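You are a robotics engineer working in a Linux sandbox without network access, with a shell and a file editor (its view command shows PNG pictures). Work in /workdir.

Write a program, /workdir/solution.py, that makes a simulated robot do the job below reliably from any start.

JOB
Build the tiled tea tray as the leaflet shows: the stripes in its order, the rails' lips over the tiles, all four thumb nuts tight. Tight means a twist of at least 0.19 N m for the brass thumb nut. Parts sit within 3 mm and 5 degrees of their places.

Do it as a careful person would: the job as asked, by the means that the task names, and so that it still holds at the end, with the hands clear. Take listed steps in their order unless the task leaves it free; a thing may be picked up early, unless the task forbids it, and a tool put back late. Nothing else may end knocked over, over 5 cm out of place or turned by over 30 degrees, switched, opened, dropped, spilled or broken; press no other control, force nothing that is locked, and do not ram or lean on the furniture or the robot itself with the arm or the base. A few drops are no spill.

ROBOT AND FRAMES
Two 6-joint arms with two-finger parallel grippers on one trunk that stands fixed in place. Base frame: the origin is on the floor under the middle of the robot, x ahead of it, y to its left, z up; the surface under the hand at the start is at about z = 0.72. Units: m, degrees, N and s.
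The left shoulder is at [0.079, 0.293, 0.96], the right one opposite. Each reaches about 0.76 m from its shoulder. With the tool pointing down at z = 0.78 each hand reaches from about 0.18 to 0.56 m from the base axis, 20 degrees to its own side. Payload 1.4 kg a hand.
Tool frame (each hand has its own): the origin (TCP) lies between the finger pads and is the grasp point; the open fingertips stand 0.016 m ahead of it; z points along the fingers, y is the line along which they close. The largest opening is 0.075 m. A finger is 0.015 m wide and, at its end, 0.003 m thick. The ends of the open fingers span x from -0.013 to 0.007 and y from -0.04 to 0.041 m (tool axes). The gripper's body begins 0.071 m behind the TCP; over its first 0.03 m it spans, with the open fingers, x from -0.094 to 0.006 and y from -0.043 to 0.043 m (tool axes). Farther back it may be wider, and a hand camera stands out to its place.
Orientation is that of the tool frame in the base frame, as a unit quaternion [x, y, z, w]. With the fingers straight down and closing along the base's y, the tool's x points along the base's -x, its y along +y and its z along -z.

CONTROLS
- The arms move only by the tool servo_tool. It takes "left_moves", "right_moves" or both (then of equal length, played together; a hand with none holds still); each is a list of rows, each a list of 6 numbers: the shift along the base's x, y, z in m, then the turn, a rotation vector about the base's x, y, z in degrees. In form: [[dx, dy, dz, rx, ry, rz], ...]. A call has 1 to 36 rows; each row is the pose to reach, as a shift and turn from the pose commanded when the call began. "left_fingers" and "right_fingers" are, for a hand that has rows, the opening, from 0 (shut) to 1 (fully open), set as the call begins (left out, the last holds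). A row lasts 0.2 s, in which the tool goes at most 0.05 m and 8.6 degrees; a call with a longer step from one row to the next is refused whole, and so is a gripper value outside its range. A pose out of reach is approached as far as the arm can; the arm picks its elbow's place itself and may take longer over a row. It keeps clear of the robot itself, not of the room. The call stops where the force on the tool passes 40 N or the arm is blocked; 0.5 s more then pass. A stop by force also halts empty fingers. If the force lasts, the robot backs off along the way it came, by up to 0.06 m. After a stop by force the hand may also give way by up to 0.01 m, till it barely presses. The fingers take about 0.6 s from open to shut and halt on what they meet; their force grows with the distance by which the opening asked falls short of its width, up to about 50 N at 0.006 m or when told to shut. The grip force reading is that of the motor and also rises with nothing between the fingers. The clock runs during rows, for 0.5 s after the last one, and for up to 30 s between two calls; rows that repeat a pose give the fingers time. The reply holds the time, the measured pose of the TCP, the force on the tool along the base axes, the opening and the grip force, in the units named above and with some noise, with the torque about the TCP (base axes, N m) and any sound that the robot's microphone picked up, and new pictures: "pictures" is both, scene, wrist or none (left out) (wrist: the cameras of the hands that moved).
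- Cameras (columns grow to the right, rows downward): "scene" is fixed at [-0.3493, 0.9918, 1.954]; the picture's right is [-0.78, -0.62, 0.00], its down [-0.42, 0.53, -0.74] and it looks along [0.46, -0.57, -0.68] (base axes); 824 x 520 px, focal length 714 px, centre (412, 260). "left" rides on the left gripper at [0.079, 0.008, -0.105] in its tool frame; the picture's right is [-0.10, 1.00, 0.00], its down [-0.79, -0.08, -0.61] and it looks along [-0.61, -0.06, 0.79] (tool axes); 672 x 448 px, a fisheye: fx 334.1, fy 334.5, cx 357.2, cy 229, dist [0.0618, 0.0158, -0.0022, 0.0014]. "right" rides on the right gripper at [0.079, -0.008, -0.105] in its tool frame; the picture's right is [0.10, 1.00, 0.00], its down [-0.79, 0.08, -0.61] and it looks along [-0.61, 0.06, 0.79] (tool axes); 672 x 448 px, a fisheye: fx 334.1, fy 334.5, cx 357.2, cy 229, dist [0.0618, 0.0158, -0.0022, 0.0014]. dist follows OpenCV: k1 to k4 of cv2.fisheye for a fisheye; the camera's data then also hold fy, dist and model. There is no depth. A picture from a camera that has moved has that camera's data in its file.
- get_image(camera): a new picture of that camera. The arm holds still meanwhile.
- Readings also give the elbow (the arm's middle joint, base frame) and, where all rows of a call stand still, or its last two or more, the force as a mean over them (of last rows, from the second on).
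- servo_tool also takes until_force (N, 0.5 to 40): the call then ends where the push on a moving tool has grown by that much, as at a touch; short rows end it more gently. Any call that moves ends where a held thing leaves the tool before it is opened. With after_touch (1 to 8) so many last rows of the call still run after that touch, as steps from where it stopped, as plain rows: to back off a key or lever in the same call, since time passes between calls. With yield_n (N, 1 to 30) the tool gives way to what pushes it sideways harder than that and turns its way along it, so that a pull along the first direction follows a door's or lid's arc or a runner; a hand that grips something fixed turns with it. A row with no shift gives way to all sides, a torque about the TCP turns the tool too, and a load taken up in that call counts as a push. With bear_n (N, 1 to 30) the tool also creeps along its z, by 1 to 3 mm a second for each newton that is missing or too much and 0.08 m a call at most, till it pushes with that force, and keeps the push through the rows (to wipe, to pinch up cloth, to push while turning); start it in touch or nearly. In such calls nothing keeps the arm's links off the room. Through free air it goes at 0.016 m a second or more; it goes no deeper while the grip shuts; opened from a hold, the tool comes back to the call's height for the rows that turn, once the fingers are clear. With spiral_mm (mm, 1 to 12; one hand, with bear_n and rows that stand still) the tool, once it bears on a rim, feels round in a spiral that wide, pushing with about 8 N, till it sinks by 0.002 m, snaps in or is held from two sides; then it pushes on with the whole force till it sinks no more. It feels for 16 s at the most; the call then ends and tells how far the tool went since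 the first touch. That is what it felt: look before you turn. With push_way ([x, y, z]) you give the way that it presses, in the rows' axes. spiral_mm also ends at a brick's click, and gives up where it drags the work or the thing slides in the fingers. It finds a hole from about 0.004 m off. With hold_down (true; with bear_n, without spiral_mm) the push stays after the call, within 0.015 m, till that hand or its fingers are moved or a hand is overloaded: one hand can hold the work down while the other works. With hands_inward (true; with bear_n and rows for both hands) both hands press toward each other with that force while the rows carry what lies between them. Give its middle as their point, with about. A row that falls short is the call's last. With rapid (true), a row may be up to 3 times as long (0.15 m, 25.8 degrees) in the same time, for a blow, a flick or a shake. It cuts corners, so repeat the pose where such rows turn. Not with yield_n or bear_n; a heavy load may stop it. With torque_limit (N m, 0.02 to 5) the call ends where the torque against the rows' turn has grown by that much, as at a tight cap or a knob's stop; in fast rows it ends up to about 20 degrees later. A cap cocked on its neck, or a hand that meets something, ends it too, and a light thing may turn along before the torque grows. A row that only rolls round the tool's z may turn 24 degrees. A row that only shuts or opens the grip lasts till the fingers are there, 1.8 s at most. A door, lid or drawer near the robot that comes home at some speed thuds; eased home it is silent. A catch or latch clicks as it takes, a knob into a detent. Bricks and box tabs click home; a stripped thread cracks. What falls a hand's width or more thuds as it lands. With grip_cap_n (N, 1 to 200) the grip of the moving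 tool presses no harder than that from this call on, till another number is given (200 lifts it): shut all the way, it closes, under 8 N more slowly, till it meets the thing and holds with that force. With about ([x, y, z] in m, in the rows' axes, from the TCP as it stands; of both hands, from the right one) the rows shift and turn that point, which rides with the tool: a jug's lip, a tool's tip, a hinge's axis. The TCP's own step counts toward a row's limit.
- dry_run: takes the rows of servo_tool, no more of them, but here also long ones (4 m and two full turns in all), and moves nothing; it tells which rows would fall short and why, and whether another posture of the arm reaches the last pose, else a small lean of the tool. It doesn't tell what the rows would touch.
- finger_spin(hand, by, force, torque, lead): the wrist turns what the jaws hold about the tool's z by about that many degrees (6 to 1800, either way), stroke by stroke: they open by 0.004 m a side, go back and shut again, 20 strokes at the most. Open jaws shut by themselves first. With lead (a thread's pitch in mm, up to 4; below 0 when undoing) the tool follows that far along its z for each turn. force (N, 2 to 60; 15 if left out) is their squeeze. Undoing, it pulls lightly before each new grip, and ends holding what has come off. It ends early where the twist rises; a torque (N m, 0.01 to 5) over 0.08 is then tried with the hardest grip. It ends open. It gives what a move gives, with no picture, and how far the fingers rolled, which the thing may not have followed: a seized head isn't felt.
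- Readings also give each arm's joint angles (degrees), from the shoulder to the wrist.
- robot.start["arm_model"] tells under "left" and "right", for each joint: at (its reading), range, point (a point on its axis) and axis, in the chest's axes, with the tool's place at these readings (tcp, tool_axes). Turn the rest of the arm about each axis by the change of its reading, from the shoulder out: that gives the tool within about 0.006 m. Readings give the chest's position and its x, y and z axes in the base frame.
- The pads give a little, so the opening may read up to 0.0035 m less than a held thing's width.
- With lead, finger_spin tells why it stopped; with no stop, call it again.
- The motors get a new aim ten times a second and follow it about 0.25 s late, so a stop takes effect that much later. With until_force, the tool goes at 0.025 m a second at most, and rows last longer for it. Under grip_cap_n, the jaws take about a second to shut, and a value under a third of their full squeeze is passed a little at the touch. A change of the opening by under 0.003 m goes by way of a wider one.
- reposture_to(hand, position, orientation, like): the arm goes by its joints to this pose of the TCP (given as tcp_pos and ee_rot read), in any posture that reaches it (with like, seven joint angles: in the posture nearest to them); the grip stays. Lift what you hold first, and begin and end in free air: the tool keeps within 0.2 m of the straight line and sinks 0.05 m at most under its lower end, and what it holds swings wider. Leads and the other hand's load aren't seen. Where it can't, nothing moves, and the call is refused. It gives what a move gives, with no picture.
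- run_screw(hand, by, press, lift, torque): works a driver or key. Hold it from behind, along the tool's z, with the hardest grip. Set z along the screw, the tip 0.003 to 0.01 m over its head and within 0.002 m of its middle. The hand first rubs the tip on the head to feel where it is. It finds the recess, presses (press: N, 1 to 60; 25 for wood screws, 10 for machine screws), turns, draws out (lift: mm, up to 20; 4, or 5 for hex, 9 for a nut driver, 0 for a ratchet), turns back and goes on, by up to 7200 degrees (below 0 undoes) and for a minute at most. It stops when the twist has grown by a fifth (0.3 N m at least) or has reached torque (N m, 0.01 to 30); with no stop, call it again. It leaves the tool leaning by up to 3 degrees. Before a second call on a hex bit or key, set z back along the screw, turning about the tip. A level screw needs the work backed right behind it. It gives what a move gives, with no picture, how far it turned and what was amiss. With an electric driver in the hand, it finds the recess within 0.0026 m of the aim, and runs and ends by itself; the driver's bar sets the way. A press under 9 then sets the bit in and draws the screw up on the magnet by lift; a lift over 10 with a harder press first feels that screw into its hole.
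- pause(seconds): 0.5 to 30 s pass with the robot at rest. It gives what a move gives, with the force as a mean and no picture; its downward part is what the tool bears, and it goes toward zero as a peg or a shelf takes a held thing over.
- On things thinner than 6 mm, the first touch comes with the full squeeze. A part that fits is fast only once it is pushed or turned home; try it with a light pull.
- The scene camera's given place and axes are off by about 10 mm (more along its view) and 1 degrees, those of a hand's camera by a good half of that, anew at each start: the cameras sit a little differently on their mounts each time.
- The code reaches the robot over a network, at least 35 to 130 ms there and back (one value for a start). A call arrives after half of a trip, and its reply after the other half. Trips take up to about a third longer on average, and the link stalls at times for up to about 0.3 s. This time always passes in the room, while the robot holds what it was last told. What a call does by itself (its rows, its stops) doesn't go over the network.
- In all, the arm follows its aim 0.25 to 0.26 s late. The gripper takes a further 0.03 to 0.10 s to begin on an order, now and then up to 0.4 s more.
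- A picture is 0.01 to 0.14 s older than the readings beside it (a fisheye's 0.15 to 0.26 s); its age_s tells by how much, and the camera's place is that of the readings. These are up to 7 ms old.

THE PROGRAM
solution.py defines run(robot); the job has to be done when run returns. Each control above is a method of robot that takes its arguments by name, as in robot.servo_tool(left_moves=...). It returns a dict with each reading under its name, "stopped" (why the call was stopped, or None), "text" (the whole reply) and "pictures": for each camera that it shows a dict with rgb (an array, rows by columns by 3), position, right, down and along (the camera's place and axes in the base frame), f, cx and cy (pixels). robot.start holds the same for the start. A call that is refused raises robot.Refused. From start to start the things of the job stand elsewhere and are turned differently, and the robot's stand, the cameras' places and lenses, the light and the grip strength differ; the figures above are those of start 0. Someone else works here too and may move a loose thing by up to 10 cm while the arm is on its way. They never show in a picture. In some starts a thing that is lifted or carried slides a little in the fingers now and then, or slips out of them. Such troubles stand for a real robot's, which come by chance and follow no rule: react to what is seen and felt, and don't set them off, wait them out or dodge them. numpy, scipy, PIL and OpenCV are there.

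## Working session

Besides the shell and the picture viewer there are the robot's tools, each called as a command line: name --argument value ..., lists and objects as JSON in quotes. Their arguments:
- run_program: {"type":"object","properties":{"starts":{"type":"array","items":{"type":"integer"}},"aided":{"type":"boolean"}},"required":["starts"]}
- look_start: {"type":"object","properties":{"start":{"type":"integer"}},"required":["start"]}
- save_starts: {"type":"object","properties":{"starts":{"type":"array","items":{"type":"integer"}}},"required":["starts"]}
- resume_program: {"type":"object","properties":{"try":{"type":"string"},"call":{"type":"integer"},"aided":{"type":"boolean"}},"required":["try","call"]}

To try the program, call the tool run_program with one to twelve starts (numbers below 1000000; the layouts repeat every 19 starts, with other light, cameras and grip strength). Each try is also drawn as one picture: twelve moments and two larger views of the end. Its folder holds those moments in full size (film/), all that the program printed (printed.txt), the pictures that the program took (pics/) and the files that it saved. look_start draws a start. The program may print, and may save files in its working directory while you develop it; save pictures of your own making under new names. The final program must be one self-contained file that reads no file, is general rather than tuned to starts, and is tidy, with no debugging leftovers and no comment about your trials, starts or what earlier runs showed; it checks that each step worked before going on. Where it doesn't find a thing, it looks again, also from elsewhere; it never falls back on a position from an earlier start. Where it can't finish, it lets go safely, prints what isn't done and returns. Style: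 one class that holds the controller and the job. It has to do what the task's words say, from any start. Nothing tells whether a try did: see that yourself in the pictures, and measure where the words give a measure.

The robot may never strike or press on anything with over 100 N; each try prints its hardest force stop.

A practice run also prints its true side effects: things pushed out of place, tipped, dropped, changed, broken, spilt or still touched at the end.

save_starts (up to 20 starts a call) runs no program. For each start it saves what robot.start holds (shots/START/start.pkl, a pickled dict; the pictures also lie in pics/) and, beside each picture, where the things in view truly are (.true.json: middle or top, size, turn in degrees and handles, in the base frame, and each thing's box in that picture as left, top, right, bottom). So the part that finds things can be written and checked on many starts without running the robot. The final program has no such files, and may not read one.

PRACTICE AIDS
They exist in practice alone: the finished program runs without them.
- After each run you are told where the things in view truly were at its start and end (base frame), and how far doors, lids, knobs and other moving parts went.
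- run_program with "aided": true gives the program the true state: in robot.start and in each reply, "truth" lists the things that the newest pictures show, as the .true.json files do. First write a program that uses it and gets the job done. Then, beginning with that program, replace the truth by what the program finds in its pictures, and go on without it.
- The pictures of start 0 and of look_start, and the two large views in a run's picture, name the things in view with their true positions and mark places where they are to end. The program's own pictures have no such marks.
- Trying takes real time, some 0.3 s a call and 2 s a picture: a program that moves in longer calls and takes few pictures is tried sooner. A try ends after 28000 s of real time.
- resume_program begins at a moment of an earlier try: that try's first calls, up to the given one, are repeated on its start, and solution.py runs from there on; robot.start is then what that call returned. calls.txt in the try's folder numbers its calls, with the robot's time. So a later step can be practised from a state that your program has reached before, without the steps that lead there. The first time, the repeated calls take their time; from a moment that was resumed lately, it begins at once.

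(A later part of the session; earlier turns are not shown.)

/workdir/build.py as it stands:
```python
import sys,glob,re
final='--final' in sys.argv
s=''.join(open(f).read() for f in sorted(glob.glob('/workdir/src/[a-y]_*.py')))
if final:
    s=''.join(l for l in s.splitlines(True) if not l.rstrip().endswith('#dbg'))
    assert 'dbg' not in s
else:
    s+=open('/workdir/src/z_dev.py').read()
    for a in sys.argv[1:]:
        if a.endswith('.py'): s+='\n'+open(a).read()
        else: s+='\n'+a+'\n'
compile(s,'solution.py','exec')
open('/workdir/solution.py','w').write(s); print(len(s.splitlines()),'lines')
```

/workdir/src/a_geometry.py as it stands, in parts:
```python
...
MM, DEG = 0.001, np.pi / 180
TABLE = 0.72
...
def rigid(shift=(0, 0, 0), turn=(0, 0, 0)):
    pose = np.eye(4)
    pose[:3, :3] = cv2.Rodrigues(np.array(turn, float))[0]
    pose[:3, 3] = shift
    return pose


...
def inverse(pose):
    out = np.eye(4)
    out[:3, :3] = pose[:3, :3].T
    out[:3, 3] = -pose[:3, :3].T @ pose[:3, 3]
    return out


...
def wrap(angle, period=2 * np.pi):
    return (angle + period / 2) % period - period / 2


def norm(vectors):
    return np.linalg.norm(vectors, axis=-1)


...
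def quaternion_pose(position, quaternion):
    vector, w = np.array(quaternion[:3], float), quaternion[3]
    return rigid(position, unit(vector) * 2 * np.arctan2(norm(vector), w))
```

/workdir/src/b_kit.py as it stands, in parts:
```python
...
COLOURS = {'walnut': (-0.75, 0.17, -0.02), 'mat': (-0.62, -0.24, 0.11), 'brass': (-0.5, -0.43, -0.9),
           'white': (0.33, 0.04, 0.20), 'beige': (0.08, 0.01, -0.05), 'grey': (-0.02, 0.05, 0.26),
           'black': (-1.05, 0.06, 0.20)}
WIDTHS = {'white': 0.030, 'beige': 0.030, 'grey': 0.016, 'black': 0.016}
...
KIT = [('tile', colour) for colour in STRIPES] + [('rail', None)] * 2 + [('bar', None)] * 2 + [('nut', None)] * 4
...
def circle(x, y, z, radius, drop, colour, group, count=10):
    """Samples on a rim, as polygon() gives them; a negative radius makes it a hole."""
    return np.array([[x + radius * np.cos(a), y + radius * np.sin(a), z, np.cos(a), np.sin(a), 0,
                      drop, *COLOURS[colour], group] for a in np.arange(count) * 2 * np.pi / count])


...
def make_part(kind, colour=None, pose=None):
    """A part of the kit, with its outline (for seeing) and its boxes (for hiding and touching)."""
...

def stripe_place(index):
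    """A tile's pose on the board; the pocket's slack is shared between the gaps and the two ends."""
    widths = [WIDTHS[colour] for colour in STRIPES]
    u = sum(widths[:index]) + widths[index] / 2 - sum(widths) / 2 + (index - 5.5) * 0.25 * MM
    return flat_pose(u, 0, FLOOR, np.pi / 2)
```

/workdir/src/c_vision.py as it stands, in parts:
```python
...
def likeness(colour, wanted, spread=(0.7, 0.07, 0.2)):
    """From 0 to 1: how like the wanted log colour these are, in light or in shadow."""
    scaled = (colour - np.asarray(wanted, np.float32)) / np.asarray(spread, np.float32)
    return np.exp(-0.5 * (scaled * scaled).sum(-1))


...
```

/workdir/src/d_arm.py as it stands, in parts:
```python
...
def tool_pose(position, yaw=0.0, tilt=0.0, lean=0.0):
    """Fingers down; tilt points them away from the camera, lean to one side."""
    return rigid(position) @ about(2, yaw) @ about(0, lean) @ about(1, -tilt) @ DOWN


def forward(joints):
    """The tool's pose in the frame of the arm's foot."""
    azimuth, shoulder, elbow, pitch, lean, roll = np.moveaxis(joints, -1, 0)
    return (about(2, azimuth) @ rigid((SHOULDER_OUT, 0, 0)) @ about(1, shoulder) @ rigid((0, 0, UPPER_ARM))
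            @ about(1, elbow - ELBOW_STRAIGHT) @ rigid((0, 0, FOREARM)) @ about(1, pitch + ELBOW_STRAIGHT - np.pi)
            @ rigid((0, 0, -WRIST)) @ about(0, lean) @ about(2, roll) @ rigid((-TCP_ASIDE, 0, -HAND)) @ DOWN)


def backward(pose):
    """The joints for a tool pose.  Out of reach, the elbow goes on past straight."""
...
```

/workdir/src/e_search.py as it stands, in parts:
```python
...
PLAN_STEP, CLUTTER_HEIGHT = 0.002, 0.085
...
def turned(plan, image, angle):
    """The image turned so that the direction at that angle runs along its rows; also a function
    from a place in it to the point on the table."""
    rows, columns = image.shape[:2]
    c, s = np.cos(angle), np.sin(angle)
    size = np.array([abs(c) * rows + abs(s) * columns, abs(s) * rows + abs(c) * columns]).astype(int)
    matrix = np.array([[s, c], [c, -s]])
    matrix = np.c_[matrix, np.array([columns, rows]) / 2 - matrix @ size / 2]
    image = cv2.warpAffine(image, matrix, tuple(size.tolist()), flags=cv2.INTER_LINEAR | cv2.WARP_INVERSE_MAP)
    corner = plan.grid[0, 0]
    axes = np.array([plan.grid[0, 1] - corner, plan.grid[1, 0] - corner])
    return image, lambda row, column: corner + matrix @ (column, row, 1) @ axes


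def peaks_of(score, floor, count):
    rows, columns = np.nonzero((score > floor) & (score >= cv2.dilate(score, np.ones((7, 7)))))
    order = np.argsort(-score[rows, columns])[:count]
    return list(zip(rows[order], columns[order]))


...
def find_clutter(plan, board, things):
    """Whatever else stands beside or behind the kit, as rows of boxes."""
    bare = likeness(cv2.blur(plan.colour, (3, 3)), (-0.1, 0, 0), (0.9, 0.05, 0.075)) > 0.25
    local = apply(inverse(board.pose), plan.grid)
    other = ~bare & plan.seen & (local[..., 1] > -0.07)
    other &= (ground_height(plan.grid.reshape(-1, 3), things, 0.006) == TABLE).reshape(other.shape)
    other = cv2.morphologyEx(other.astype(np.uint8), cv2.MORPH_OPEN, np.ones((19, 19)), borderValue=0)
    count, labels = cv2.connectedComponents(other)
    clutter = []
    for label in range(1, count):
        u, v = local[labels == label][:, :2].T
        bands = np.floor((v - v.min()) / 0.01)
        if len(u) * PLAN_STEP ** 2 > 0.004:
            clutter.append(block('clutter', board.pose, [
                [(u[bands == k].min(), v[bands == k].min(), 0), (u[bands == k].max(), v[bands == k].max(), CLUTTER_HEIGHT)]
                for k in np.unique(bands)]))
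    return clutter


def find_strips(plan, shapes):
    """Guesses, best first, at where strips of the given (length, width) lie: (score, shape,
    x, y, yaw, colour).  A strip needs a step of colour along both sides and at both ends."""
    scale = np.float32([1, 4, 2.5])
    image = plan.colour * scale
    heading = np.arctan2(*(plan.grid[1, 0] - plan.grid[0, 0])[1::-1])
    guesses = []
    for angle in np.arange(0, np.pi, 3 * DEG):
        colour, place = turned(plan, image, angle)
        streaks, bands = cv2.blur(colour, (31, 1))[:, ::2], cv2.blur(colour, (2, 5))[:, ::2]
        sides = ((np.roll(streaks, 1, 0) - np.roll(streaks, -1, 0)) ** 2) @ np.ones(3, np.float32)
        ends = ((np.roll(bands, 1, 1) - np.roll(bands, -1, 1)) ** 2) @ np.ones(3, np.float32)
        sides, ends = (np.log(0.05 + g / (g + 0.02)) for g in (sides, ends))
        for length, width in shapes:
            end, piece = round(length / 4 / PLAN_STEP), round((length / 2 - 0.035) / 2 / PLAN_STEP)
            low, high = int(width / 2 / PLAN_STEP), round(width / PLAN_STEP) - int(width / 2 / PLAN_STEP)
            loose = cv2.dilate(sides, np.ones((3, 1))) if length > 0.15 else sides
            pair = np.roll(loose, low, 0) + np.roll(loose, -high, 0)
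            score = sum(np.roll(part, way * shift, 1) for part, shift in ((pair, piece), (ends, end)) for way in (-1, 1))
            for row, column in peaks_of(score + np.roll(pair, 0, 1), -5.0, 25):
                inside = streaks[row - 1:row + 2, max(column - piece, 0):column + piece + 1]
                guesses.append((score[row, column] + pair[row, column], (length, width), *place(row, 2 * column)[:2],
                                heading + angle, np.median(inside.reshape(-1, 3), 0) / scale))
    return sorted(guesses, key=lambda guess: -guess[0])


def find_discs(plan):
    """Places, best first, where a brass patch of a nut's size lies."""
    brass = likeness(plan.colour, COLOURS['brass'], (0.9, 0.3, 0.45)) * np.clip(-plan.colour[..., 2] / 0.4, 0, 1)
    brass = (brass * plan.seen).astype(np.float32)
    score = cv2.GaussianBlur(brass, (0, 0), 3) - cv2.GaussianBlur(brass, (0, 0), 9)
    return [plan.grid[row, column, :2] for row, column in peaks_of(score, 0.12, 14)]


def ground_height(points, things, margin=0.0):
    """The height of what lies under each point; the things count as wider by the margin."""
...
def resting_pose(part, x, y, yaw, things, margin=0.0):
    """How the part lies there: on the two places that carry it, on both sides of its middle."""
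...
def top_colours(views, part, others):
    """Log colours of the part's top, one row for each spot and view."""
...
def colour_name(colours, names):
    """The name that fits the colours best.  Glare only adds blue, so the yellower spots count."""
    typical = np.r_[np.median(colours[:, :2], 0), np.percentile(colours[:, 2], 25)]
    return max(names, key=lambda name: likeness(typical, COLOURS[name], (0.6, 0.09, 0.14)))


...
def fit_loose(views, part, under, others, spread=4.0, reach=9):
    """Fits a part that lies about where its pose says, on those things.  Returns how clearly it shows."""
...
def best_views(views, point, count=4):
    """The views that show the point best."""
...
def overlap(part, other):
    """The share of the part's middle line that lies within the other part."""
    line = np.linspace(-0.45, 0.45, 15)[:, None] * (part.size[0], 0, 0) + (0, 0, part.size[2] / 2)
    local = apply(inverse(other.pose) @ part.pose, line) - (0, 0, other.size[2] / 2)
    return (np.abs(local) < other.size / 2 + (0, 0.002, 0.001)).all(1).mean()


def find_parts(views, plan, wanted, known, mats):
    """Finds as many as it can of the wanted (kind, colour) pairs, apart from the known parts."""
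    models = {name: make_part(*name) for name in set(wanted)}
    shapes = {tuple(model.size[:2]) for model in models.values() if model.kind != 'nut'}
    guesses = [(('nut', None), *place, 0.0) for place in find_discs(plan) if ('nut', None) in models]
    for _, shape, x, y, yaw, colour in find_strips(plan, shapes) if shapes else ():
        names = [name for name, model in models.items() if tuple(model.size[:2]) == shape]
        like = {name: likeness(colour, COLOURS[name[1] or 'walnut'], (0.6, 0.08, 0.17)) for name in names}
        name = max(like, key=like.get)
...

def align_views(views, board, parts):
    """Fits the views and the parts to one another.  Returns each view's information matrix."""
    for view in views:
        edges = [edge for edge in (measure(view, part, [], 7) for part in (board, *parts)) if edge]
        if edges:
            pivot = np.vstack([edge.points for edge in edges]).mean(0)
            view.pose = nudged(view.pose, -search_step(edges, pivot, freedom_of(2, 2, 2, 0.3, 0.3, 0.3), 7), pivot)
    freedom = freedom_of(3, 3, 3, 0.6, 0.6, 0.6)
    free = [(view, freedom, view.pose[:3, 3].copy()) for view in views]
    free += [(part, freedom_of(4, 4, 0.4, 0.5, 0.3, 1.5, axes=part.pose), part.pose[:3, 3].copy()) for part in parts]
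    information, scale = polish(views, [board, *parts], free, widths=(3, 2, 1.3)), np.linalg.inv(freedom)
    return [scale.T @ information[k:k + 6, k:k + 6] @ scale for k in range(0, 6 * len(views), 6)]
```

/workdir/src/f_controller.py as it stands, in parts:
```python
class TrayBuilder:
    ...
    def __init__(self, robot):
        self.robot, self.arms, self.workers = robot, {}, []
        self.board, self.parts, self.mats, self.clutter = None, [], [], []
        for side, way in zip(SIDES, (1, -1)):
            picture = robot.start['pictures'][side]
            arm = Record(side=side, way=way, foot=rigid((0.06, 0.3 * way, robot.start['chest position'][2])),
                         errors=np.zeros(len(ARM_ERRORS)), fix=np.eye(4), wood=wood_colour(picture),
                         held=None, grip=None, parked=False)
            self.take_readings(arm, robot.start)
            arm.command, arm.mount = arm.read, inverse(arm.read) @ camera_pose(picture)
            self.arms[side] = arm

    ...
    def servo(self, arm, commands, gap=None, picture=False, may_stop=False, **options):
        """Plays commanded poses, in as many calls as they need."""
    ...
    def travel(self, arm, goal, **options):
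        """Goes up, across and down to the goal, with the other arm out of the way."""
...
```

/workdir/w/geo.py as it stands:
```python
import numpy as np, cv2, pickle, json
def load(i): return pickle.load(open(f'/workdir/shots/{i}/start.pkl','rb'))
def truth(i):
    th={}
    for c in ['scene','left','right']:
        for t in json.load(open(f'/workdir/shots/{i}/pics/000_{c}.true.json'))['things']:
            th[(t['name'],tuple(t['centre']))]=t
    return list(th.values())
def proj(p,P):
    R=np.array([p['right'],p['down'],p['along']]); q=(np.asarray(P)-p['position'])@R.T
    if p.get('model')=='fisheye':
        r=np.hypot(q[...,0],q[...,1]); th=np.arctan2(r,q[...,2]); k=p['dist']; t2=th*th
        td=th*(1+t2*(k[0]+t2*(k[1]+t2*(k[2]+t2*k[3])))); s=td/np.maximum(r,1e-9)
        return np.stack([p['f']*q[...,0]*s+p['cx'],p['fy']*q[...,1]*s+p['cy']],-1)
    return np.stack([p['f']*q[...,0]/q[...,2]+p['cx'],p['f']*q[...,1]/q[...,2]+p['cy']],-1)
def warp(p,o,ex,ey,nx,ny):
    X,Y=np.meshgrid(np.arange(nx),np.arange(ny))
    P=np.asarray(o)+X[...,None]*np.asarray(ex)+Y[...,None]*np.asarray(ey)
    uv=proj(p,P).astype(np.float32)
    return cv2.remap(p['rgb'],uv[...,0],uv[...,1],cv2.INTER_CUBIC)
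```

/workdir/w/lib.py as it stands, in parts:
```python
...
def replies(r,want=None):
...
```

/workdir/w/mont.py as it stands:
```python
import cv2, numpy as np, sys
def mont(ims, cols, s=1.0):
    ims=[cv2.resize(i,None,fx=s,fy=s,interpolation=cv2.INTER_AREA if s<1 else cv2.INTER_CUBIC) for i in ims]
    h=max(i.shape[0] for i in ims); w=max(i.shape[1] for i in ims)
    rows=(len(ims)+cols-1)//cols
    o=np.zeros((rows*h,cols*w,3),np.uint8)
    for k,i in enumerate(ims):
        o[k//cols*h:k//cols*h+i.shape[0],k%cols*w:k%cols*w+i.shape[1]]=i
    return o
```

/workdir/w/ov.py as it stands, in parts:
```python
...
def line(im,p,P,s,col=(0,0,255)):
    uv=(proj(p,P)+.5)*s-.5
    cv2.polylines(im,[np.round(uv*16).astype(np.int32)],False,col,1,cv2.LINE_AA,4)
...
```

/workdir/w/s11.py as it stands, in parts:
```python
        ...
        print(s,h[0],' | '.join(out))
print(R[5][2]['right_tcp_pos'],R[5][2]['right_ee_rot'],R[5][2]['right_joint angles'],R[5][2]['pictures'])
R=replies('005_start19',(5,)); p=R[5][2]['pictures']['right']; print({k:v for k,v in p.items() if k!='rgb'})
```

View /workdir/w/a.png

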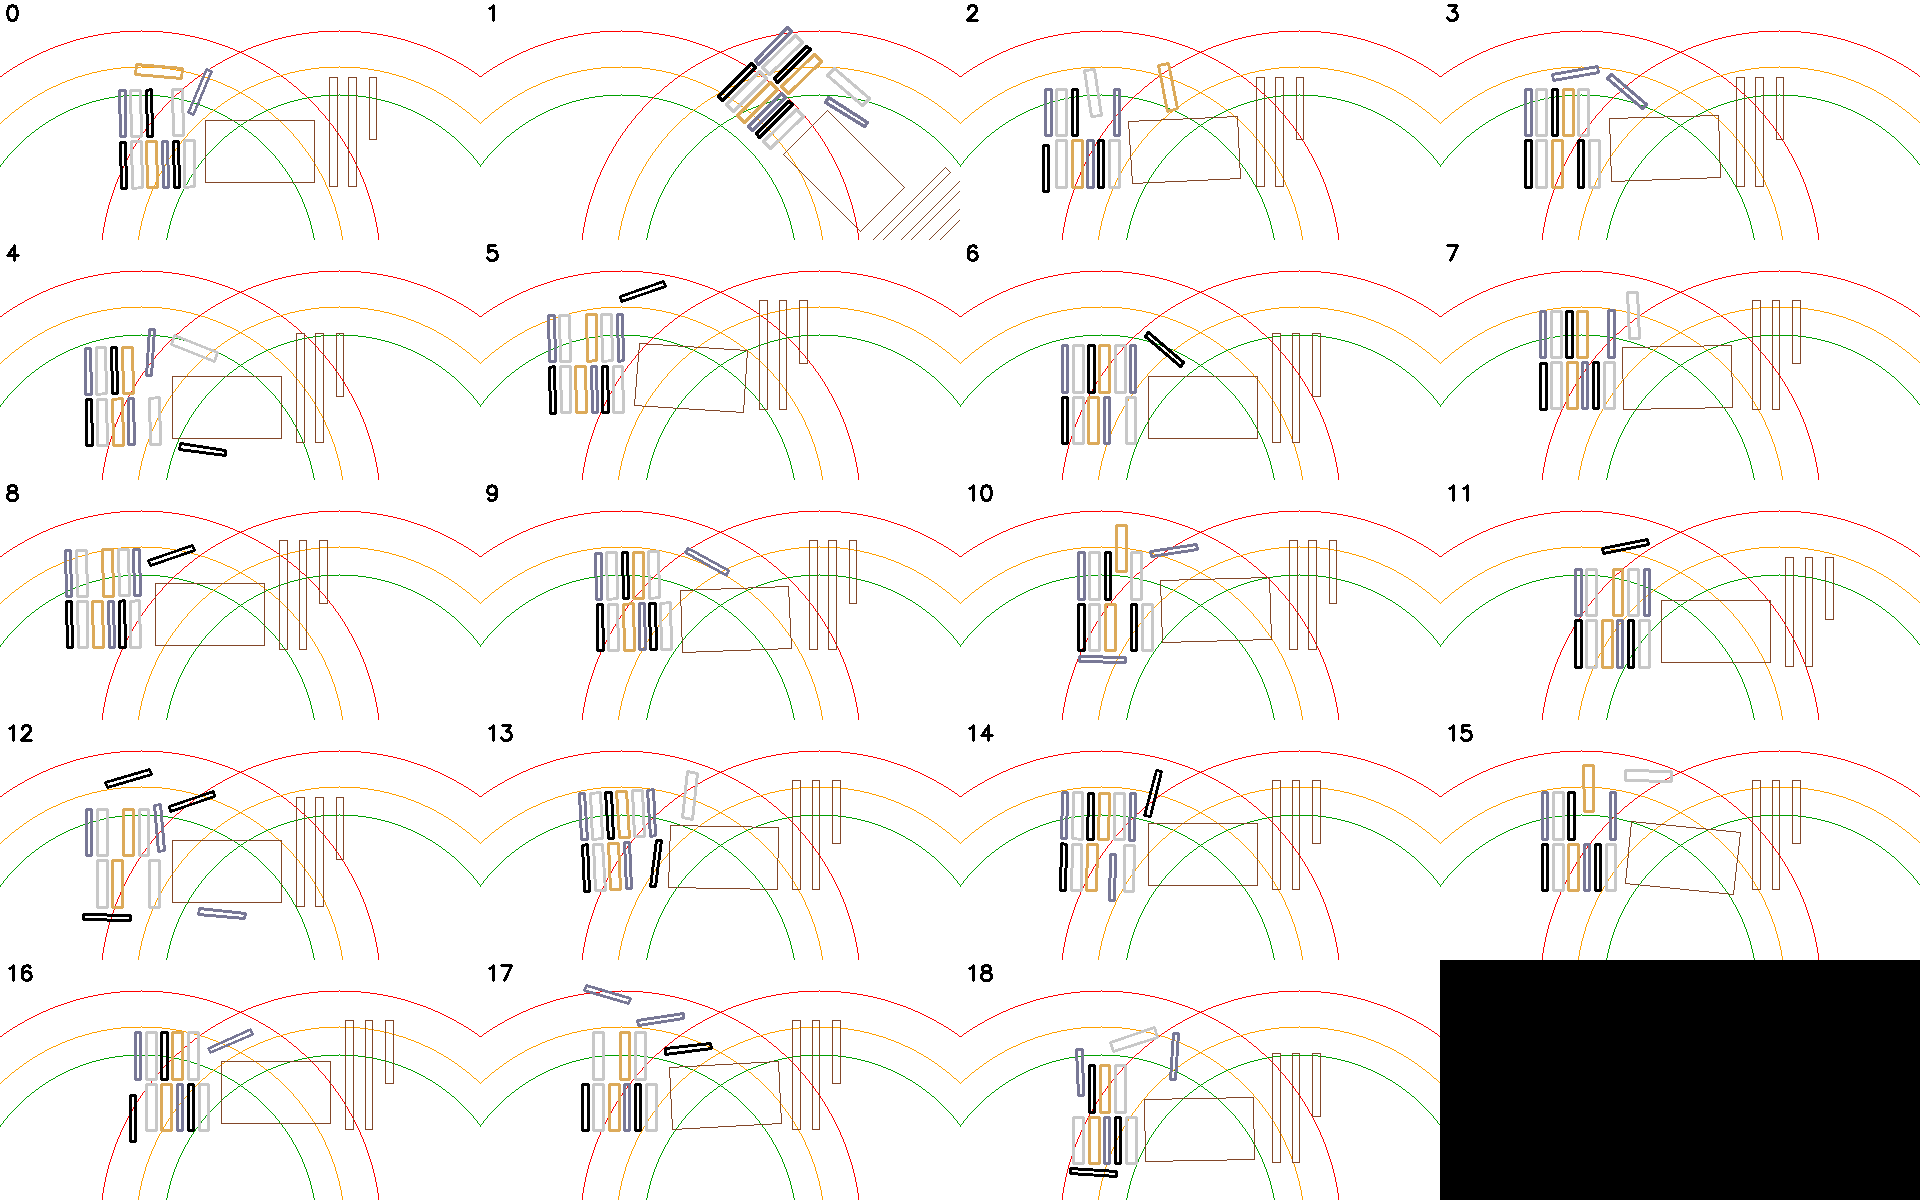

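```bash
cd /workdir && python - <<'E'
import re
p='src/e_search.py'; s=open(p).read()
a=s.index("def find_parts("); b=s.index("def align_views(")
s=s[:a]+'''def guess_places(plan, wanted, known):
    """For each wanted (kind, colour), the likeliest places apart from the known parts: (name, x, y, yaw)."""
    sizes = {name: tuple(make_part(*name).size[:2]) for name in sorted(set(wanted), key=KIT.index)}
    strips = find_strips(plan, {size for name, size in sizes.items() if name[0] != 'nut'})
    guesses = []
    for name, size in sizes.items():
        if name[0] == 'nut':
            places = np.array([(x, y, 0) for x, y in find_discs(plan)]).reshape(-1, 3)
        else:
            spread = (0.6, 0.25, 0.5) if name[0] == 'bar' else (0.6, 0.08, 0.17)
            like = likeness(strips[size][:, 4:], COLOURS[name[1] or 'walnut'], spread)
            order = np.argsort(-strips[size][:, 0] - np.log(like + 1e-9))
            places = strips[size][order[like[order] > 0.1], 1:4]
        loose = [part for part in known if part.kind != 'board' and not part.fitted]
        places = places[ground_height(places * (1, 1, 0), loose) == TABLE]
        for rank in range(5 + 2 * wanted.count(name)):
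            if len(places):
                guesses.append((rank, name, *places[0]))
                step = places - places[0]
                places = places[(norm(step[:, :2]) > 0.015) | (np.abs(wrap(step[:, 2], np.pi)) > 12 * DEG)]
    return [guess[1:] for guess in sorted(guesses, key=lambda guess: guess[0])]


def fit_guess(views, name, x, y, yaw, known, mats):
    """The part of that shape that lies about there, with the colour that it shows, or None."""
    part, tries = make_part(*name), []
    views = best_views(views, np.array([x, y, TABLE + 0.01]))
    for half_turn in (0, np.pi) if part.kind == 'rail' else (0,):
        part.pose = resting_pose(part, x, y, yaw + half_turn, mats + known)
        part.pose = part.pose @ rigid((0, -0.0025 * (part.kind == 'rail'), 0))
        tries.append((fit_loose(views, part, mats + known, known), part.pose))
    merit, part.pose = max(tries, key=lambda attempt: attempt[0])
    if merit < 0.4:
        return None
    own = {'tile': [colour for colour in WIDTHS if WIDTHS[colour] == part.size[1]], 'nut': ['brass']}
    own = own.get(part.kind, ['walnut'])
    colour = colour_name(top_colours(views, part, known), own + ['mat', 'walnut', 'beige'])
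    if colour not in own:
        return None
    part = make_part(part.kind, colour if part.kind == 'tile' else None, part.pose)
    part.merit = merit
    return part


def find_parts(views, plan, wanted, known, mats):
    """Finds as many as it can of the wanted (kind, colour) pairs, apart from the known parts."""
    found = []
    for name, x, y, yaw in guess_places(plan, wanted, known):
        sure = [part for part in found if part.merit > 0.6]
        guess = make_part(*name)
        guess.pose = resting_pose(guess, x, y, yaw, mats + known)
        if (sum((part.kind, part.colour) == name for part in sure) < wanted.count(name) + (name[0] == 'bar')
                and all(overlap(guess, part) < 0.3 or part.size[0] < guess.size[0] for part in sure)):
            found += filter(None, [fit_guess(views, name, x, y, yaw, known, mats)])
    chosen, wanted = [], list(wanted)
    for part in sorted(found, key=lambda part: -part.merit - 0.5 * (part.kind == 'rail')):
        if (part.kind, part.colour) in wanted and all(overlap(part, other) < 0.3 for other in chosen + known):
            wanted.remove((part.kind, part.colour))
            chosen.append(part)
    return chosen


'''+s[b:]
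a=s.index("def find_strips("); b=s.index("def find_discs(")
s=s[:a]+'''def find_strips(plan, shapes):
    """Guesses at where strips of each (length, width) lie, as rows of score, x, y, yaw and colour.
    A strip needs a step of colour along both sides and at both ends."""
    scale = np.float32([1, 4, 2.5])
    image = plan.colour * scale
    heading = np.arctan2(*(plan.grid[1, 0] - plan.grid[0, 0])[1::-1])
    guesses = {shape: [np.zeros((0, 7))] for shape in shapes}
    for angle in np.arange(0, np.pi, 3 * DEG) if shapes else ():
        colour, place = turned(plan, image, angle)
        streaks, bands = cv2.blur(colour, (31, 1))[:, ::2], cv2.blur(colour, (2, 5))[:, ::2]
        sides = ((np.roll(streaks, 1, 0) - np.roll(streaks, -1, 0)) ** 2) @ np.ones(3, np.float32)
        ends = ((np.roll(bands, 1, 1) - np.roll(bands, -1, 1)) ** 2) @ np.ones(3, np.float32)
        sides, ends = (np.log(0.05 + g / (g + 0.008)) for g in (sides, cv2.dilate(ends, np.ones((1, 2)))))
        for length, width in shapes:
            end, piece = round(length / 4 / PLAN_STEP), round((length / 2 - 0.035) / 2 / PLAN_STEP)
            low, high = int(width / 2 / PLAN_STEP), round(width / PLAN_STEP) - int(width / 2 / PLAN_STEP)
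            loose = (sides + cv2.dilate(sides, np.ones((3, 1)))) / 2
            pair = np.roll(loose, low, 0) + np.roll(loose, -high, 0)
            score = pair + sum(np.roll(term, way * shift, 1)
                               for term, shift in ((pair, piece), (ends, end)) for way in (-1, 1))
            rows, columns = peaks_of(score, -6.5, 60)
            spots = np.clip(columns[:, None] + np.linspace(-piece, piece, 5).astype(int), 0, score.shape[1] - 1)
            inside = np.median(streaks[rows[:, None], spots], 1) / scale
            guesses[length, width].append(np.c_[score[rows, columns], place(rows, 2 * columns)[:, :2],
                                                np.full(len(rows), heading + angle), inside])
    return {shape: np.vstack(rows) for shape, rows in guesses.items()}


'''+s[b:]
s=s.replace("return image, lambda row, column: corner + matrix @ (column, row, 1) @ axes","return image, lambda row, column: corner + np.stack([column, row, np.ones_like(row)], -1) @ matrix.T @ axes")
s=s.replace("return list(zip(rows[order], columns[order]))","return rows[order], columns[order]")
s=s.replace("return [plan.grid[row, column, :2] for row, column in peaks_of(score, 0.12, 14)]","return plan.grid[peaks_of(score, 0.12, 30)][:, :2]")
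s=s.replace("""    bare = likeness(cv2.blur(plan.colour, (3, 3)), (-0.1, 0, 0), (0.9, 0.05, 0.075)) > 0.25""","""    bare = likeness(cv2.blur(plan.colour, (3, 3)), (-0.1, 0, -0.03), (0.9, 0.05, 0.055)) > 0.25""")
s=s.replace("""    other = cv2.morphologyEx(other.astype(np.uint8), cv2.MORPH_OPEN, np.ones((19, 19)), borderValue=0)""","""    other = (cv2.blur(other.astype(np.float32), (7, 7)) > 0.5).astype(np.uint8)
    other = cv2.morphologyEx(other, cv2.MORPH_OPEN, np.ones((19, 19)), borderValue=0)""")
open(p,'w').write(s)
p='src/b_kit.py'; s=open(p).read()
s=s.replace("(index - 5.5) * 0.25 * MM","(index - 5.5) * 0.33 * MM").replace("\n\n\n\ndef stripe","\n\n\ndef stripe")
open(p,'w').write(s)
E
python w/s5.py 19 20 24 31 34 36
```

```text
== 19 19 [('tile', 'beige')] time 33.4 [0.07 1.52 0.   0.   0.   0.13]
   tile-black 0.66 [-0.33 -2.08  1.25] tilt 1.3
   tile-grey 0.65 [-0.36 -1.62 -0.08] tilt 9.7
   nut 0.64 [ 293.7  -481.44  721.4    -0.06] tilt 2.7
   bar 0.53 [-0.27  0.73 -1.94] tilt 1.4
   bar 0.47 [ 549.25 -467.61  729.71   -0.08] tilt 0.7
== 20 20 [] time 29.8 [-1.91  0.59  0.    0.    0.    0.42]
   rail 0.48 [0.4  1.25 0.83] tilt 0.9
   tile-white 0.78 [-1.14 -0.07 -0.04] tilt 4.9
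   bar 0.54 [-0.34  1.75 -0.62] tilt 0.2
   nut 0.48 [  -2.98 -559.91  722.15   -0.57] tilt 1.8
   bar 0.48 [ 165.34 -753.93  728.42  -45.4 ] tilt 0.8
   nut 0.43 [ -33.24 -602.32  718.82   -0.28] tilt 15.6
== 24 20 [] time 33.0 [-5.57  5.57  0.    0.    0.    1.09]
   tile-black 0.57 [ 2.16 -2.07  1.64] tilt 0.5
   bar 0.57 [-1.43 -0.08 -2.24] tilt 0.5
   tile-beige 0.48 [ 2.08 -1.75  0.19] tilt 1.0
== 31 20 [] time 35.3 [-6.66  5.89  0.    0.    0.    0.58]
   rail 0.53 [ 0.12 -4.23 -0.07] tilt 1.4
   bar 0.62 [-0.28  0.52 -1.88] tilt 0.4
   tile-black 0.54 [ 0.63 -1.36  1.11] tilt 0.6
   tile-beige 0.52 [-0.34 -1.56  0.24] tilt 0.8
   tile-white 0.47 [-0.06 -1.17  0.34] tilt 0.6
   tile-grey 0.44 [-0.74 -2.73  0.28] tilt 1.9
== 34 19 [('bar', None)] time 38.2 [-3.13  6.76  0.    0.    0.    0.74]
   rail 0.52 [ 1.14  1.07 -0.51] tilt 1.3
   rail 0.52 [ 0.82  1.23 -0.42] tilt 1.3
   tile-black 0.69 [-1.5  -1.44  1.34] tilt 1.4
   nut 0.65 [ 341.09 -417.25  722.81    0.13] tilt 3.7
   bar 0.56 [ 1.33  0.89 -2.61] tilt 1.1
   tile-black 0.52 [-0.78 -0.3   0.51] tilt 0.2
   tile-white 0.50 [-0.8  -0.03  0.3 ] tilt 0.7
   tile-beige 0.58 [-1.15 -0.45  0.16] tilt 6.3
== 36 20 [] time 34.0 [6.28 4.99 0.   0.   0.   1.11]
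   rail 0.41 [ 527.4  -296.42  728.13   -0.83] tilt 0.7
   rail 0.40 [-1.2  -0.28 -0.19] tilt 0.7
   tile-black 0.72 [ 3.4  -2.72  1.21] tilt 2.7
   bar 0.58 [-2.27 -0.96 -1.96] tilt 1.0
   tile-beige 0.53 [ 2.33 -3.05  0.24] tilt 0.6
```

View /workdir/w/a.png

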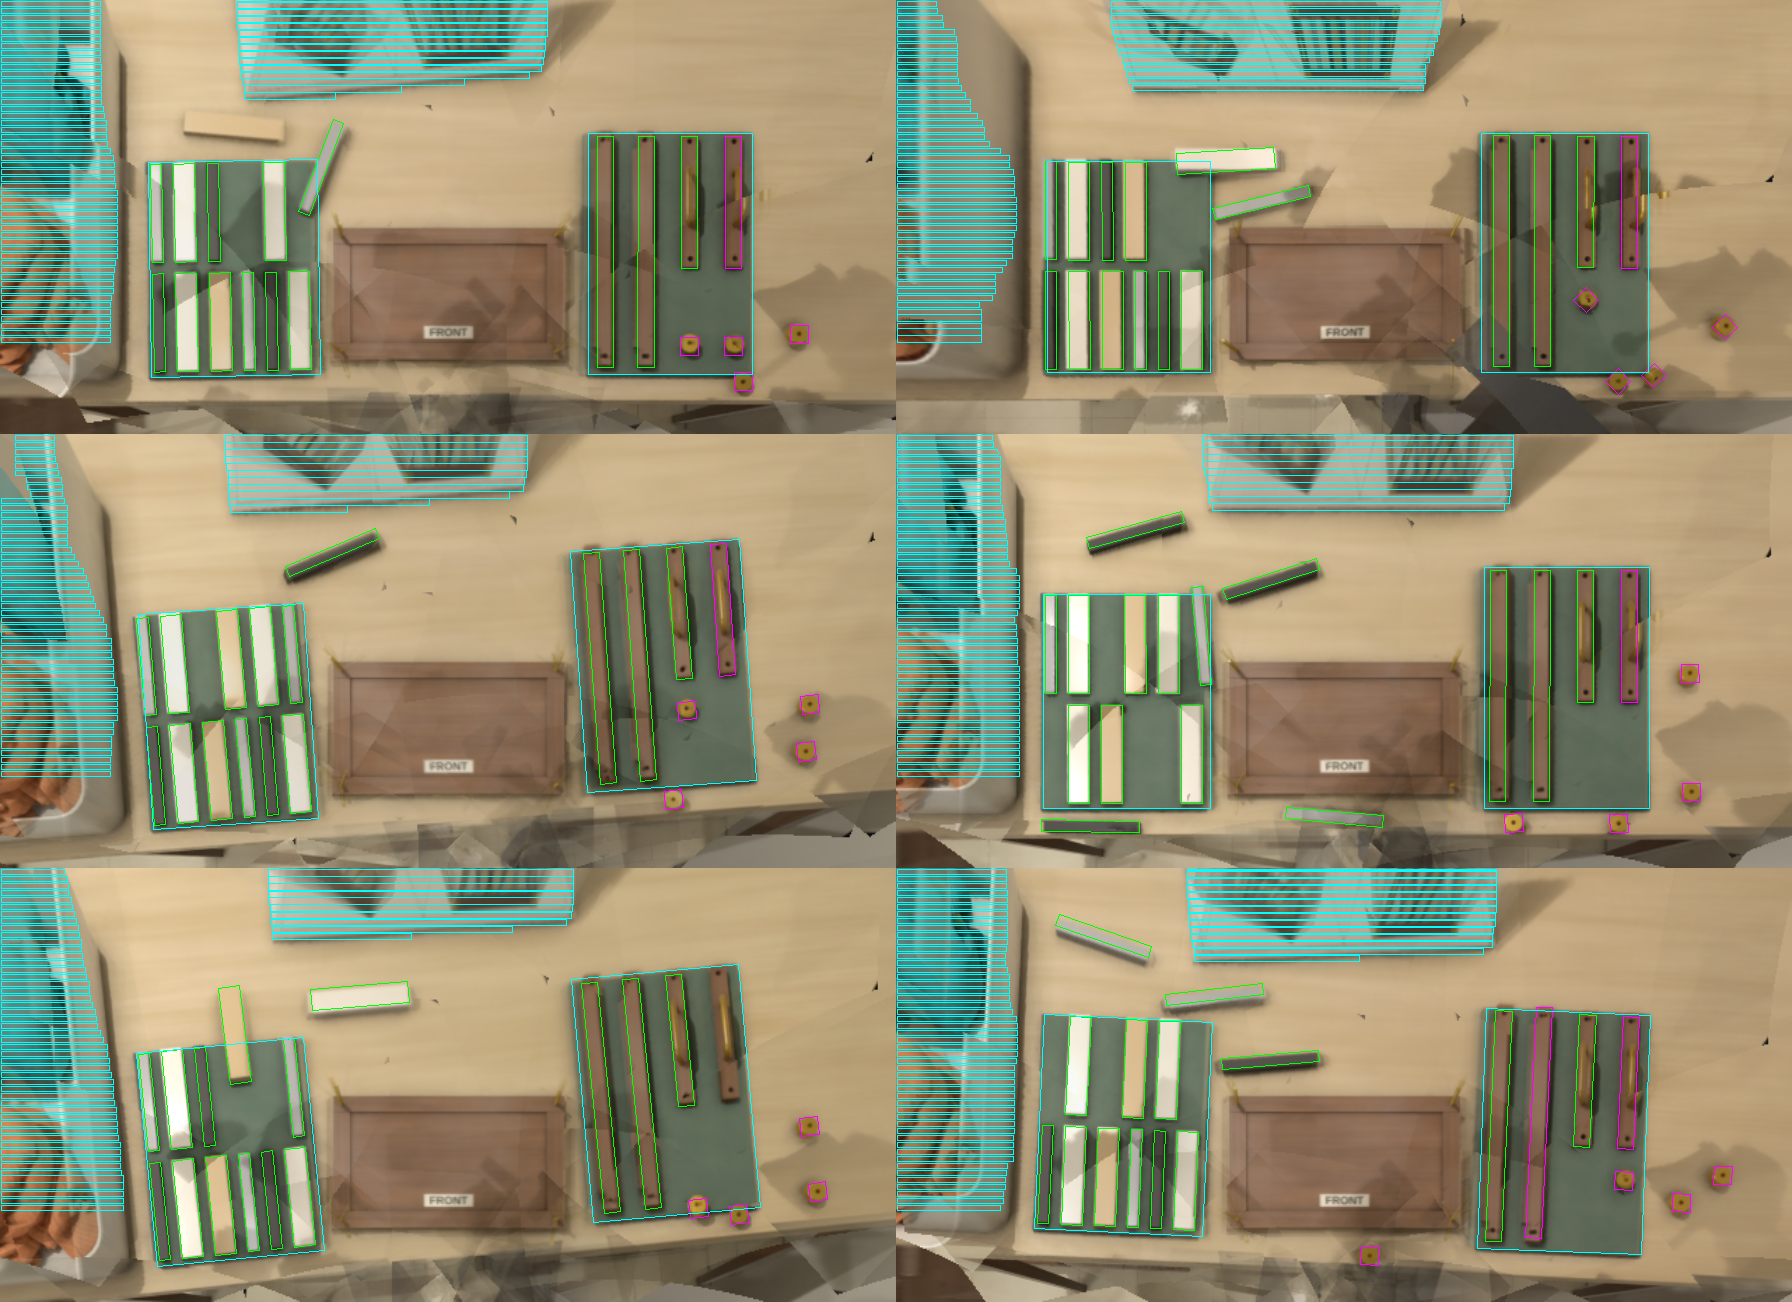

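```bash
cd /workdir && cat > w/x2.py <<'E'
def MAIN(b):
    out = []
    for side, pos, yaw in (('right', (0.42, -0.10, 0.85), 0), ('left', (0.56, 0.22, 0.85), 0)):
        arm = b.arms[side]
        b.travel(arm, tool_pose(pos, yaw, 5 * DEG), rest=3)
        q0 = backward(inverse(arm.foot) @ arm.command)
        seq = list(np.arange(0, 1.61, .2)) + list(np.arange(1.4, -1.61, -.2)) + [-1.6] * 3 + list(np.arange(-1.4, 0.01, .2)) + [1, -1, 2, -2, 3, -3, 0, 0, 0]
        for s in seq:
            r = b.servo(arm, [arm.foot @ forward(q0 + s * DEG)] * 2)
            out.append((side, s, (backward(inverse(arm.foot) @ arm.read) - q0) / DEG, arm.force))
    _pk.dump(out, open('stair.pkl', 'wb'))
E
python build.py w/x2.py
```

```text
1267 lines
```

run_program --starts '[18,7,13]' --aided true

```text
start 18: the program ran to its end; ended at 43 s after 41 calls; force stops 0; side effects: none; picture: runs/006_start18/film.png
truly, at the start (base frame, m): walnut base board middle [0.365, 0.001, 0.746], turned -89.0 degrees; wide white tile middle [0.488, 0.241, 0.733], turned -90.0 degrees; narrow grey tile middle [0.587, 0.077, 0.725], turned 86.0 degrees; wide white tile middle [0.637, 0.199, 0.725], turned 18.0 degrees; narrow black tile middle [0.488, 0.328, 0.733], turned -90.0 degrees; wide beige tile middle [0.488, 0.288, 0.733], turned -90.0 degrees; narrow black tile middle [0.332, 0.248, 0.733], turned -90.0 degrees; wide white tile middle [0.332, 0.208, 0.733], turned -90.0 degrees; narrow grey tile middle [0.537, 0.363, 0.733], turned 92.0 degrees; wide beige tile middle [0.332, 0.321, 0.733], turned -90.0 degrees; narrow grey tile middle [0.332, 0.281, 0.733], turned -90.0 degrees; wide white tile middle [0.332, 0.368, 0.733], turned -90.0 degrees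; narrow black tile middle [0.235, 0.323, 0.725], turned -3.0 degrees; long rail middle [0.43, -0.23, 0.735], turned 0.0 degrees; handle bar middle [0.5, -0.353, 0.749], turned -90.0 degrees; long rail middle [0.43, -0.288, 0.735], turned 0.0 degrees
truly, at the end (base frame, m): walnut base board middle [0.365, 0.001, 0.746], turned -89.0 degrees; wide white tile middle [0.488, 0.241, 0.733], turned -90.0 degrees; narrow grey tile middle [0.587, 0.077, 0.725], turned 86.0 degrees; wide white tile middle [0.637, 0.199, 0.725], turned 18.0 degrees; narrow black tile middle [0.488, 0.328, 0.733], turned -90.0 degrees; wide beige tile middle [0.488, 0.288, 0.733], turned -90.0 degrees; narrow black tile middle [0.332, 0.248, 0.733], turned -90.0 degrees; wide white tile middle [0.332, 0.208, 0.733], turned -90.0 degrees; narrow grey tile middle [0.537, 0.363, 0.733], turned 92.0 degrees; wide beige tile middle [0.332, 0.321, 0.733], turned -90.0 degrees; narrow grey tile middle [0.332, 0.281, 0.733], turned -90.0 degrees; wide white tile middle [0.332, 0.368, 0.733], turned -90.0 degrees; narrow black tile middle [0.235, 0.323, 0.725], turned -3.0 degrees; long rail middle [0.43, -0.23, 0.735], turned 0.0 degrees; handle bar middle [0.5, -0.353, 0.749], turned -90.0 degrees; long rail middle [0.43, -0.288, 0.735], turned 0.0 degrees
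 1251, in run
    (MAIN or TrayBuilder.build)(b)
    ~~~~~~~~~~~~~~~~~~~~~~~~~~~^^^
  File "solution.py", line 1265, in MAIN
    r = b.servo(arm, [arm.foot @ forward(q0 + s * DEG)] * 2)
  File "solution.py", line 961, in servo
    reply = self.robot.servo_tool(**options)
  File "solution.py", line 1233, in call
    r = getattr(self.r, name)(**k)
           ~~~~~~~~~~~~^^
Refused: row 1 steps farther than a row can; nothing moved

calls 40 t 43.3 wall 53 cpu 1

start 7: the program ran to its end; ended at 45 s after 41 calls; force stops 0; side effects: none; picture: runs/006_start7/film.png
truly, at the start (base frame, m): walnut base board middle [0.461, 0.008, 0.746], turned -89.0 degrees; wide white tile middle [0.65, 0.141, 0.725], turned 93.0 degrees; narrow grey tile middle [0.594, 0.208, 0.733], turned -90.0 degrees; wide white tile middle [0.593, 0.375, 0.733], turned -90.0 degrees; narrow black tile middle [0.593, 0.335, 0.733], turned -90.0 degrees; wide beige tile middle [0.593, 0.295, 0.733], turned -90.0 degrees; narrow black tile middle [0.438, 0.254, 0.733], turned -90.0 degrees; wide white tile middle [0.438, 0.214, 0.733], turned -90.0 degrees; narrow grey tile middle [0.592, 0.415, 0.733], turned -90.0 degrees; wide beige tile middle [0.437, 0.327, 0.733], turned -90.0 degrees; narrow grey tile middle [0.437, 0.287, 0.733], turned -90.0 degrees; wide white tile middle [0.437, 0.374, 0.733], turned -90.0 degrees; narrow black tile middle [0.436, 0.414, 0.733], turned -90.0 degrees; long rail middle [0.53, -0.23, 0.735], turned 0.0 degrees; handle bar middle [0.6, -0.353, 0.749], turned -90.0 degrees; long rail middle [0.53, -0.288, 0.735], turned 0.0 degrees
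truly, at the end (base frame, m): walnut base board middle [0.461, 0.008, 0.746], turned -89.0 degrees; wide white tile middle [0.65, 0.141, 0.725], turned 93.0 degrees; narrow grey tile middle [0.594, 0.208, 0.733], turned -90.0 degrees; wide white tile middle [0.593, 0.375, 0.733], turned -90.0 degrees; narrow black tile middle [0.593, 0.335, 0.733], turned -90.0 degrees; wide beige tile middle [0.593, 0.295, 0.733], turned -90.0 degrees; narrow black tile middle [0.438, 0.254, 0.733], turned -90.0 degrees; wide white tile middle [0.438, 0.214, 0.733], turned -90.0 degrees; narrow grey tile middle [0.592, 0.415, 0.733], turned -90.0 degrees; wide beige tile middle [0.437, 0.327, 0.733], turned -90.0 degrees; narrow grey tile middle [0.437, 0.287, 0.733], turned -90.0 degrees; wide white tile middle [0.437, 0.374, 0.733], turned -90.0 degrees; narrow black tile middle [0.436, 0.414, 0.733], turned -90.0 degrees; long rail middle [0.53, -0.23, 0.735], turned 0.0 degrees; handle bar middle [0.6, -0.353, 0.749], turned -90.0 degrees; long rail middle [0.53, -0.288, 0.735], turned 0.0 degrees
 1251, in run
    (MAIN or TrayBuilder.build)(b)
    ~~~~~~~~~~~~~~~~~~~~~~~~~~~^^^
  File "solution.py", line 1265, in MAIN
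    r = b.servo(arm, [arm.foot @ forward(q0 + s * DEG)] * 2)
  File "solution.py", line 961, in servo
    reply = self.robot.servo_tool(**options)
  File "solution.py", line 1233, in call
    r = getattr(self.r, name)(**k)
           ~~~~~~~~~~~~^^
Refused: row 1 steps farther than a row can; nothing moved

calls 40 t 44.7 wall 59 cpu 1

start 13: the program ran to its end; ended at 43 s after 41 calls; force stops 0; side effects: none; picture: runs/006_start13/film.png
truly, at the start (base frame, m): walnut base board middle [0.461, -0.012, 0.746], turned -91.0 degrees; wide white tile middle [0.595, 0.247, 0.733], turned -87.0 degrees; narrow grey tile middle [0.597, 0.207, 0.733], turned -87.0 degrees; wide white tile middle [0.588, 0.374, 0.733], turned -87.0 degrees; narrow black tile middle [0.59, 0.334, 0.733], turned -87.0 degrees; wide beige tile middle [0.592, 0.294, 0.733], turned -87.0 degrees; narrow black tile middle [0.444, 0.194, 0.733], turned -97.0 degrees; wide white tile middle [0.65, 0.091, 0.725], turned -97.0 degrees; narrow grey tile middle [0.586, 0.414, 0.733], turned -87.0 degrees; wide beige tile middle [0.435, 0.319, 0.733], turned -87.0 degrees; narrow grey tile middle [0.437, 0.279, 0.733], turned -87.0 degrees; wide white tile middle [0.432, 0.366, 0.733], turned -87.0 degrees; narrow black tile middle [0.43, 0.406, 0.733], turned -87.0 degrees; long rail middle [0.53, -0.23, 0.735], turned 0.0 degrees; handle bar middle [0.6, -0.353, 0.749], turned -90.0 degrees; long rail middle [0.53, -0.288, 0.735], turned 0.0 degrees
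truly, at the end (base frame, m): walnut base board middle [0.461, -0.012, 0.746], turned -91.0 degrees; wide white tile middle [0.595, 0.247, 0.733], turned -87.0 degrees; narrow grey tile middle [0.597, 0.207, 0.733], turned -87.0 degrees; wide white tile middle [0.588, 0.374, 0.733], turned -87.0 degrees; narrow black tile middle [0.59, 0.334, 0.733], turned -87.0 degrees; wide beige tile middle [0.592, 0.294, 0.733], turned -87.0 degrees; narrow black tile middle [0.444, 0.194, 0.733], turned -97.0 degrees; wide white tile middle [0.65, 0.091, 0.725], turned -97.0 degrees; narrow grey tile middle [0.586, 0.414, 0.733], turned -87.0 degrees; wide beige tile middle [0.435, 0.319, 0.733], turned -87.0 degrees; narrow grey tile middle [0.437, 0.279, 0.733], turned -87.0 degrees; wide white tile middle [0.432, 0.366, 0.733], turned -87.0 degrees; narrow black tile middle [0.43, 0.406, 0.733], turned -87.0 degrees; long rail middle [0.53, -0.23, 0.735], turned 0.0 degrees; handle bar middle [0.6, -0.353, 0.749], turned -90.0 degrees; long rail middle [0.53, -0.288, 0.735], turned 0.0 degrees
 1251, in run
    (MAIN or TrayBuilder.build)(b)
    ~~~~~~~~~~~~~~~~~~~~~~~~~~~^^^
  File "solution.py", line 1265, in MAIN
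    r = b.servo(arm, [arm.foot @ forward(q0 + s * DEG)] * 2)
  File "solution.py", line 961, in servo
    reply = self.robot.servo_tool(**options)
  File "solution.py", line 1233, in call
    r = getattr(self.r, name)(**k)
           ~~~~~~~~~~~~^^
Refused: row 1 steps farther than a row can; nothing moved

calls 40 t 42.9 wall 59 cpu 1
```

```bash
cd /workdir && cat > w/u1.py <<'E'
from lib import *
foot=rigid((.06,-.3,.9601))
seq = list(np.arange(0, 1.61, .2)) + list(np.arange(1.4, -1.61, -.2)) + [-1.6] * 3 + list(np.arange(-1.4, 0.01, .2)) + [1, -1]
im=np.full((900,1800,3),255,np.uint8)
for k,s in enumerate((18,7,13)):
    R=replies('006_start%d'%s,[]); n=max(R)
    foot[2,3]=R[0][2]['chest position'][2]
    q0=backward(inverse(foot)@tool_pose((0.42, -0.10, 0.85),0,5*DEG))
    Q=np.array([(backward(inverse(foot)@quaternion_pose(R[i][2]['right_tcp_pos'],R[i][2]['right_ee_rot']))-q0)/DEG for i in range(n-len(seq)+1,n+1)])
    for j in range(6):
        P=np.c_[150+300*j+np.array(seq)*80,150+300*k-Q[:,j]*80].astype(np.int32)
        cv2.line(im,(300*j,300*k+300),(300*j+300,300*k),(200,200,200),1)
        cv2.polylines(im,[P],False,(0,0,255),1)
        for p in P: cv2.circle(im,tuple(p.tolist()),2,(0,0,0),-1)
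    d=np.array(seq)[:,None]-Q
    print(s,'up',d[5:9].mean(0),'down',d[19:25].mean(0),'hold',Q[27]-Q[24])
cv2.imwrite('w/a.png',cv2.resize(im,None,fx=.7,fy=.7,interpolation=cv2.INTER_AREA))
E
python w/u1.py
```

```text
18 up [ 0.02  0.12 -0.07  0.12  0.19  0.23] down [-0.   -0.16  0.14 -0.21 -0.23 -0.19] hold [-0.01  0.02 -0.05  0.03  0.    0.01]
7 up [-0.02  0.19 -0.22  0.25  0.28  0.24] down [-0.04 -0.05 -0.05 -0.14 -0.21 -0.18] hold [-0.01  0.02 -0.04  0.01  0.    0.01]
13 up [ 0.06  0.12 -0.16  0.19  0.18  0.1 ] down [-0.07 -0.07  0.02 -0.1  -0.23 -0.09] hold [ 0.01 -0.02  0.04 -0.01 -0.   -0.01]
```

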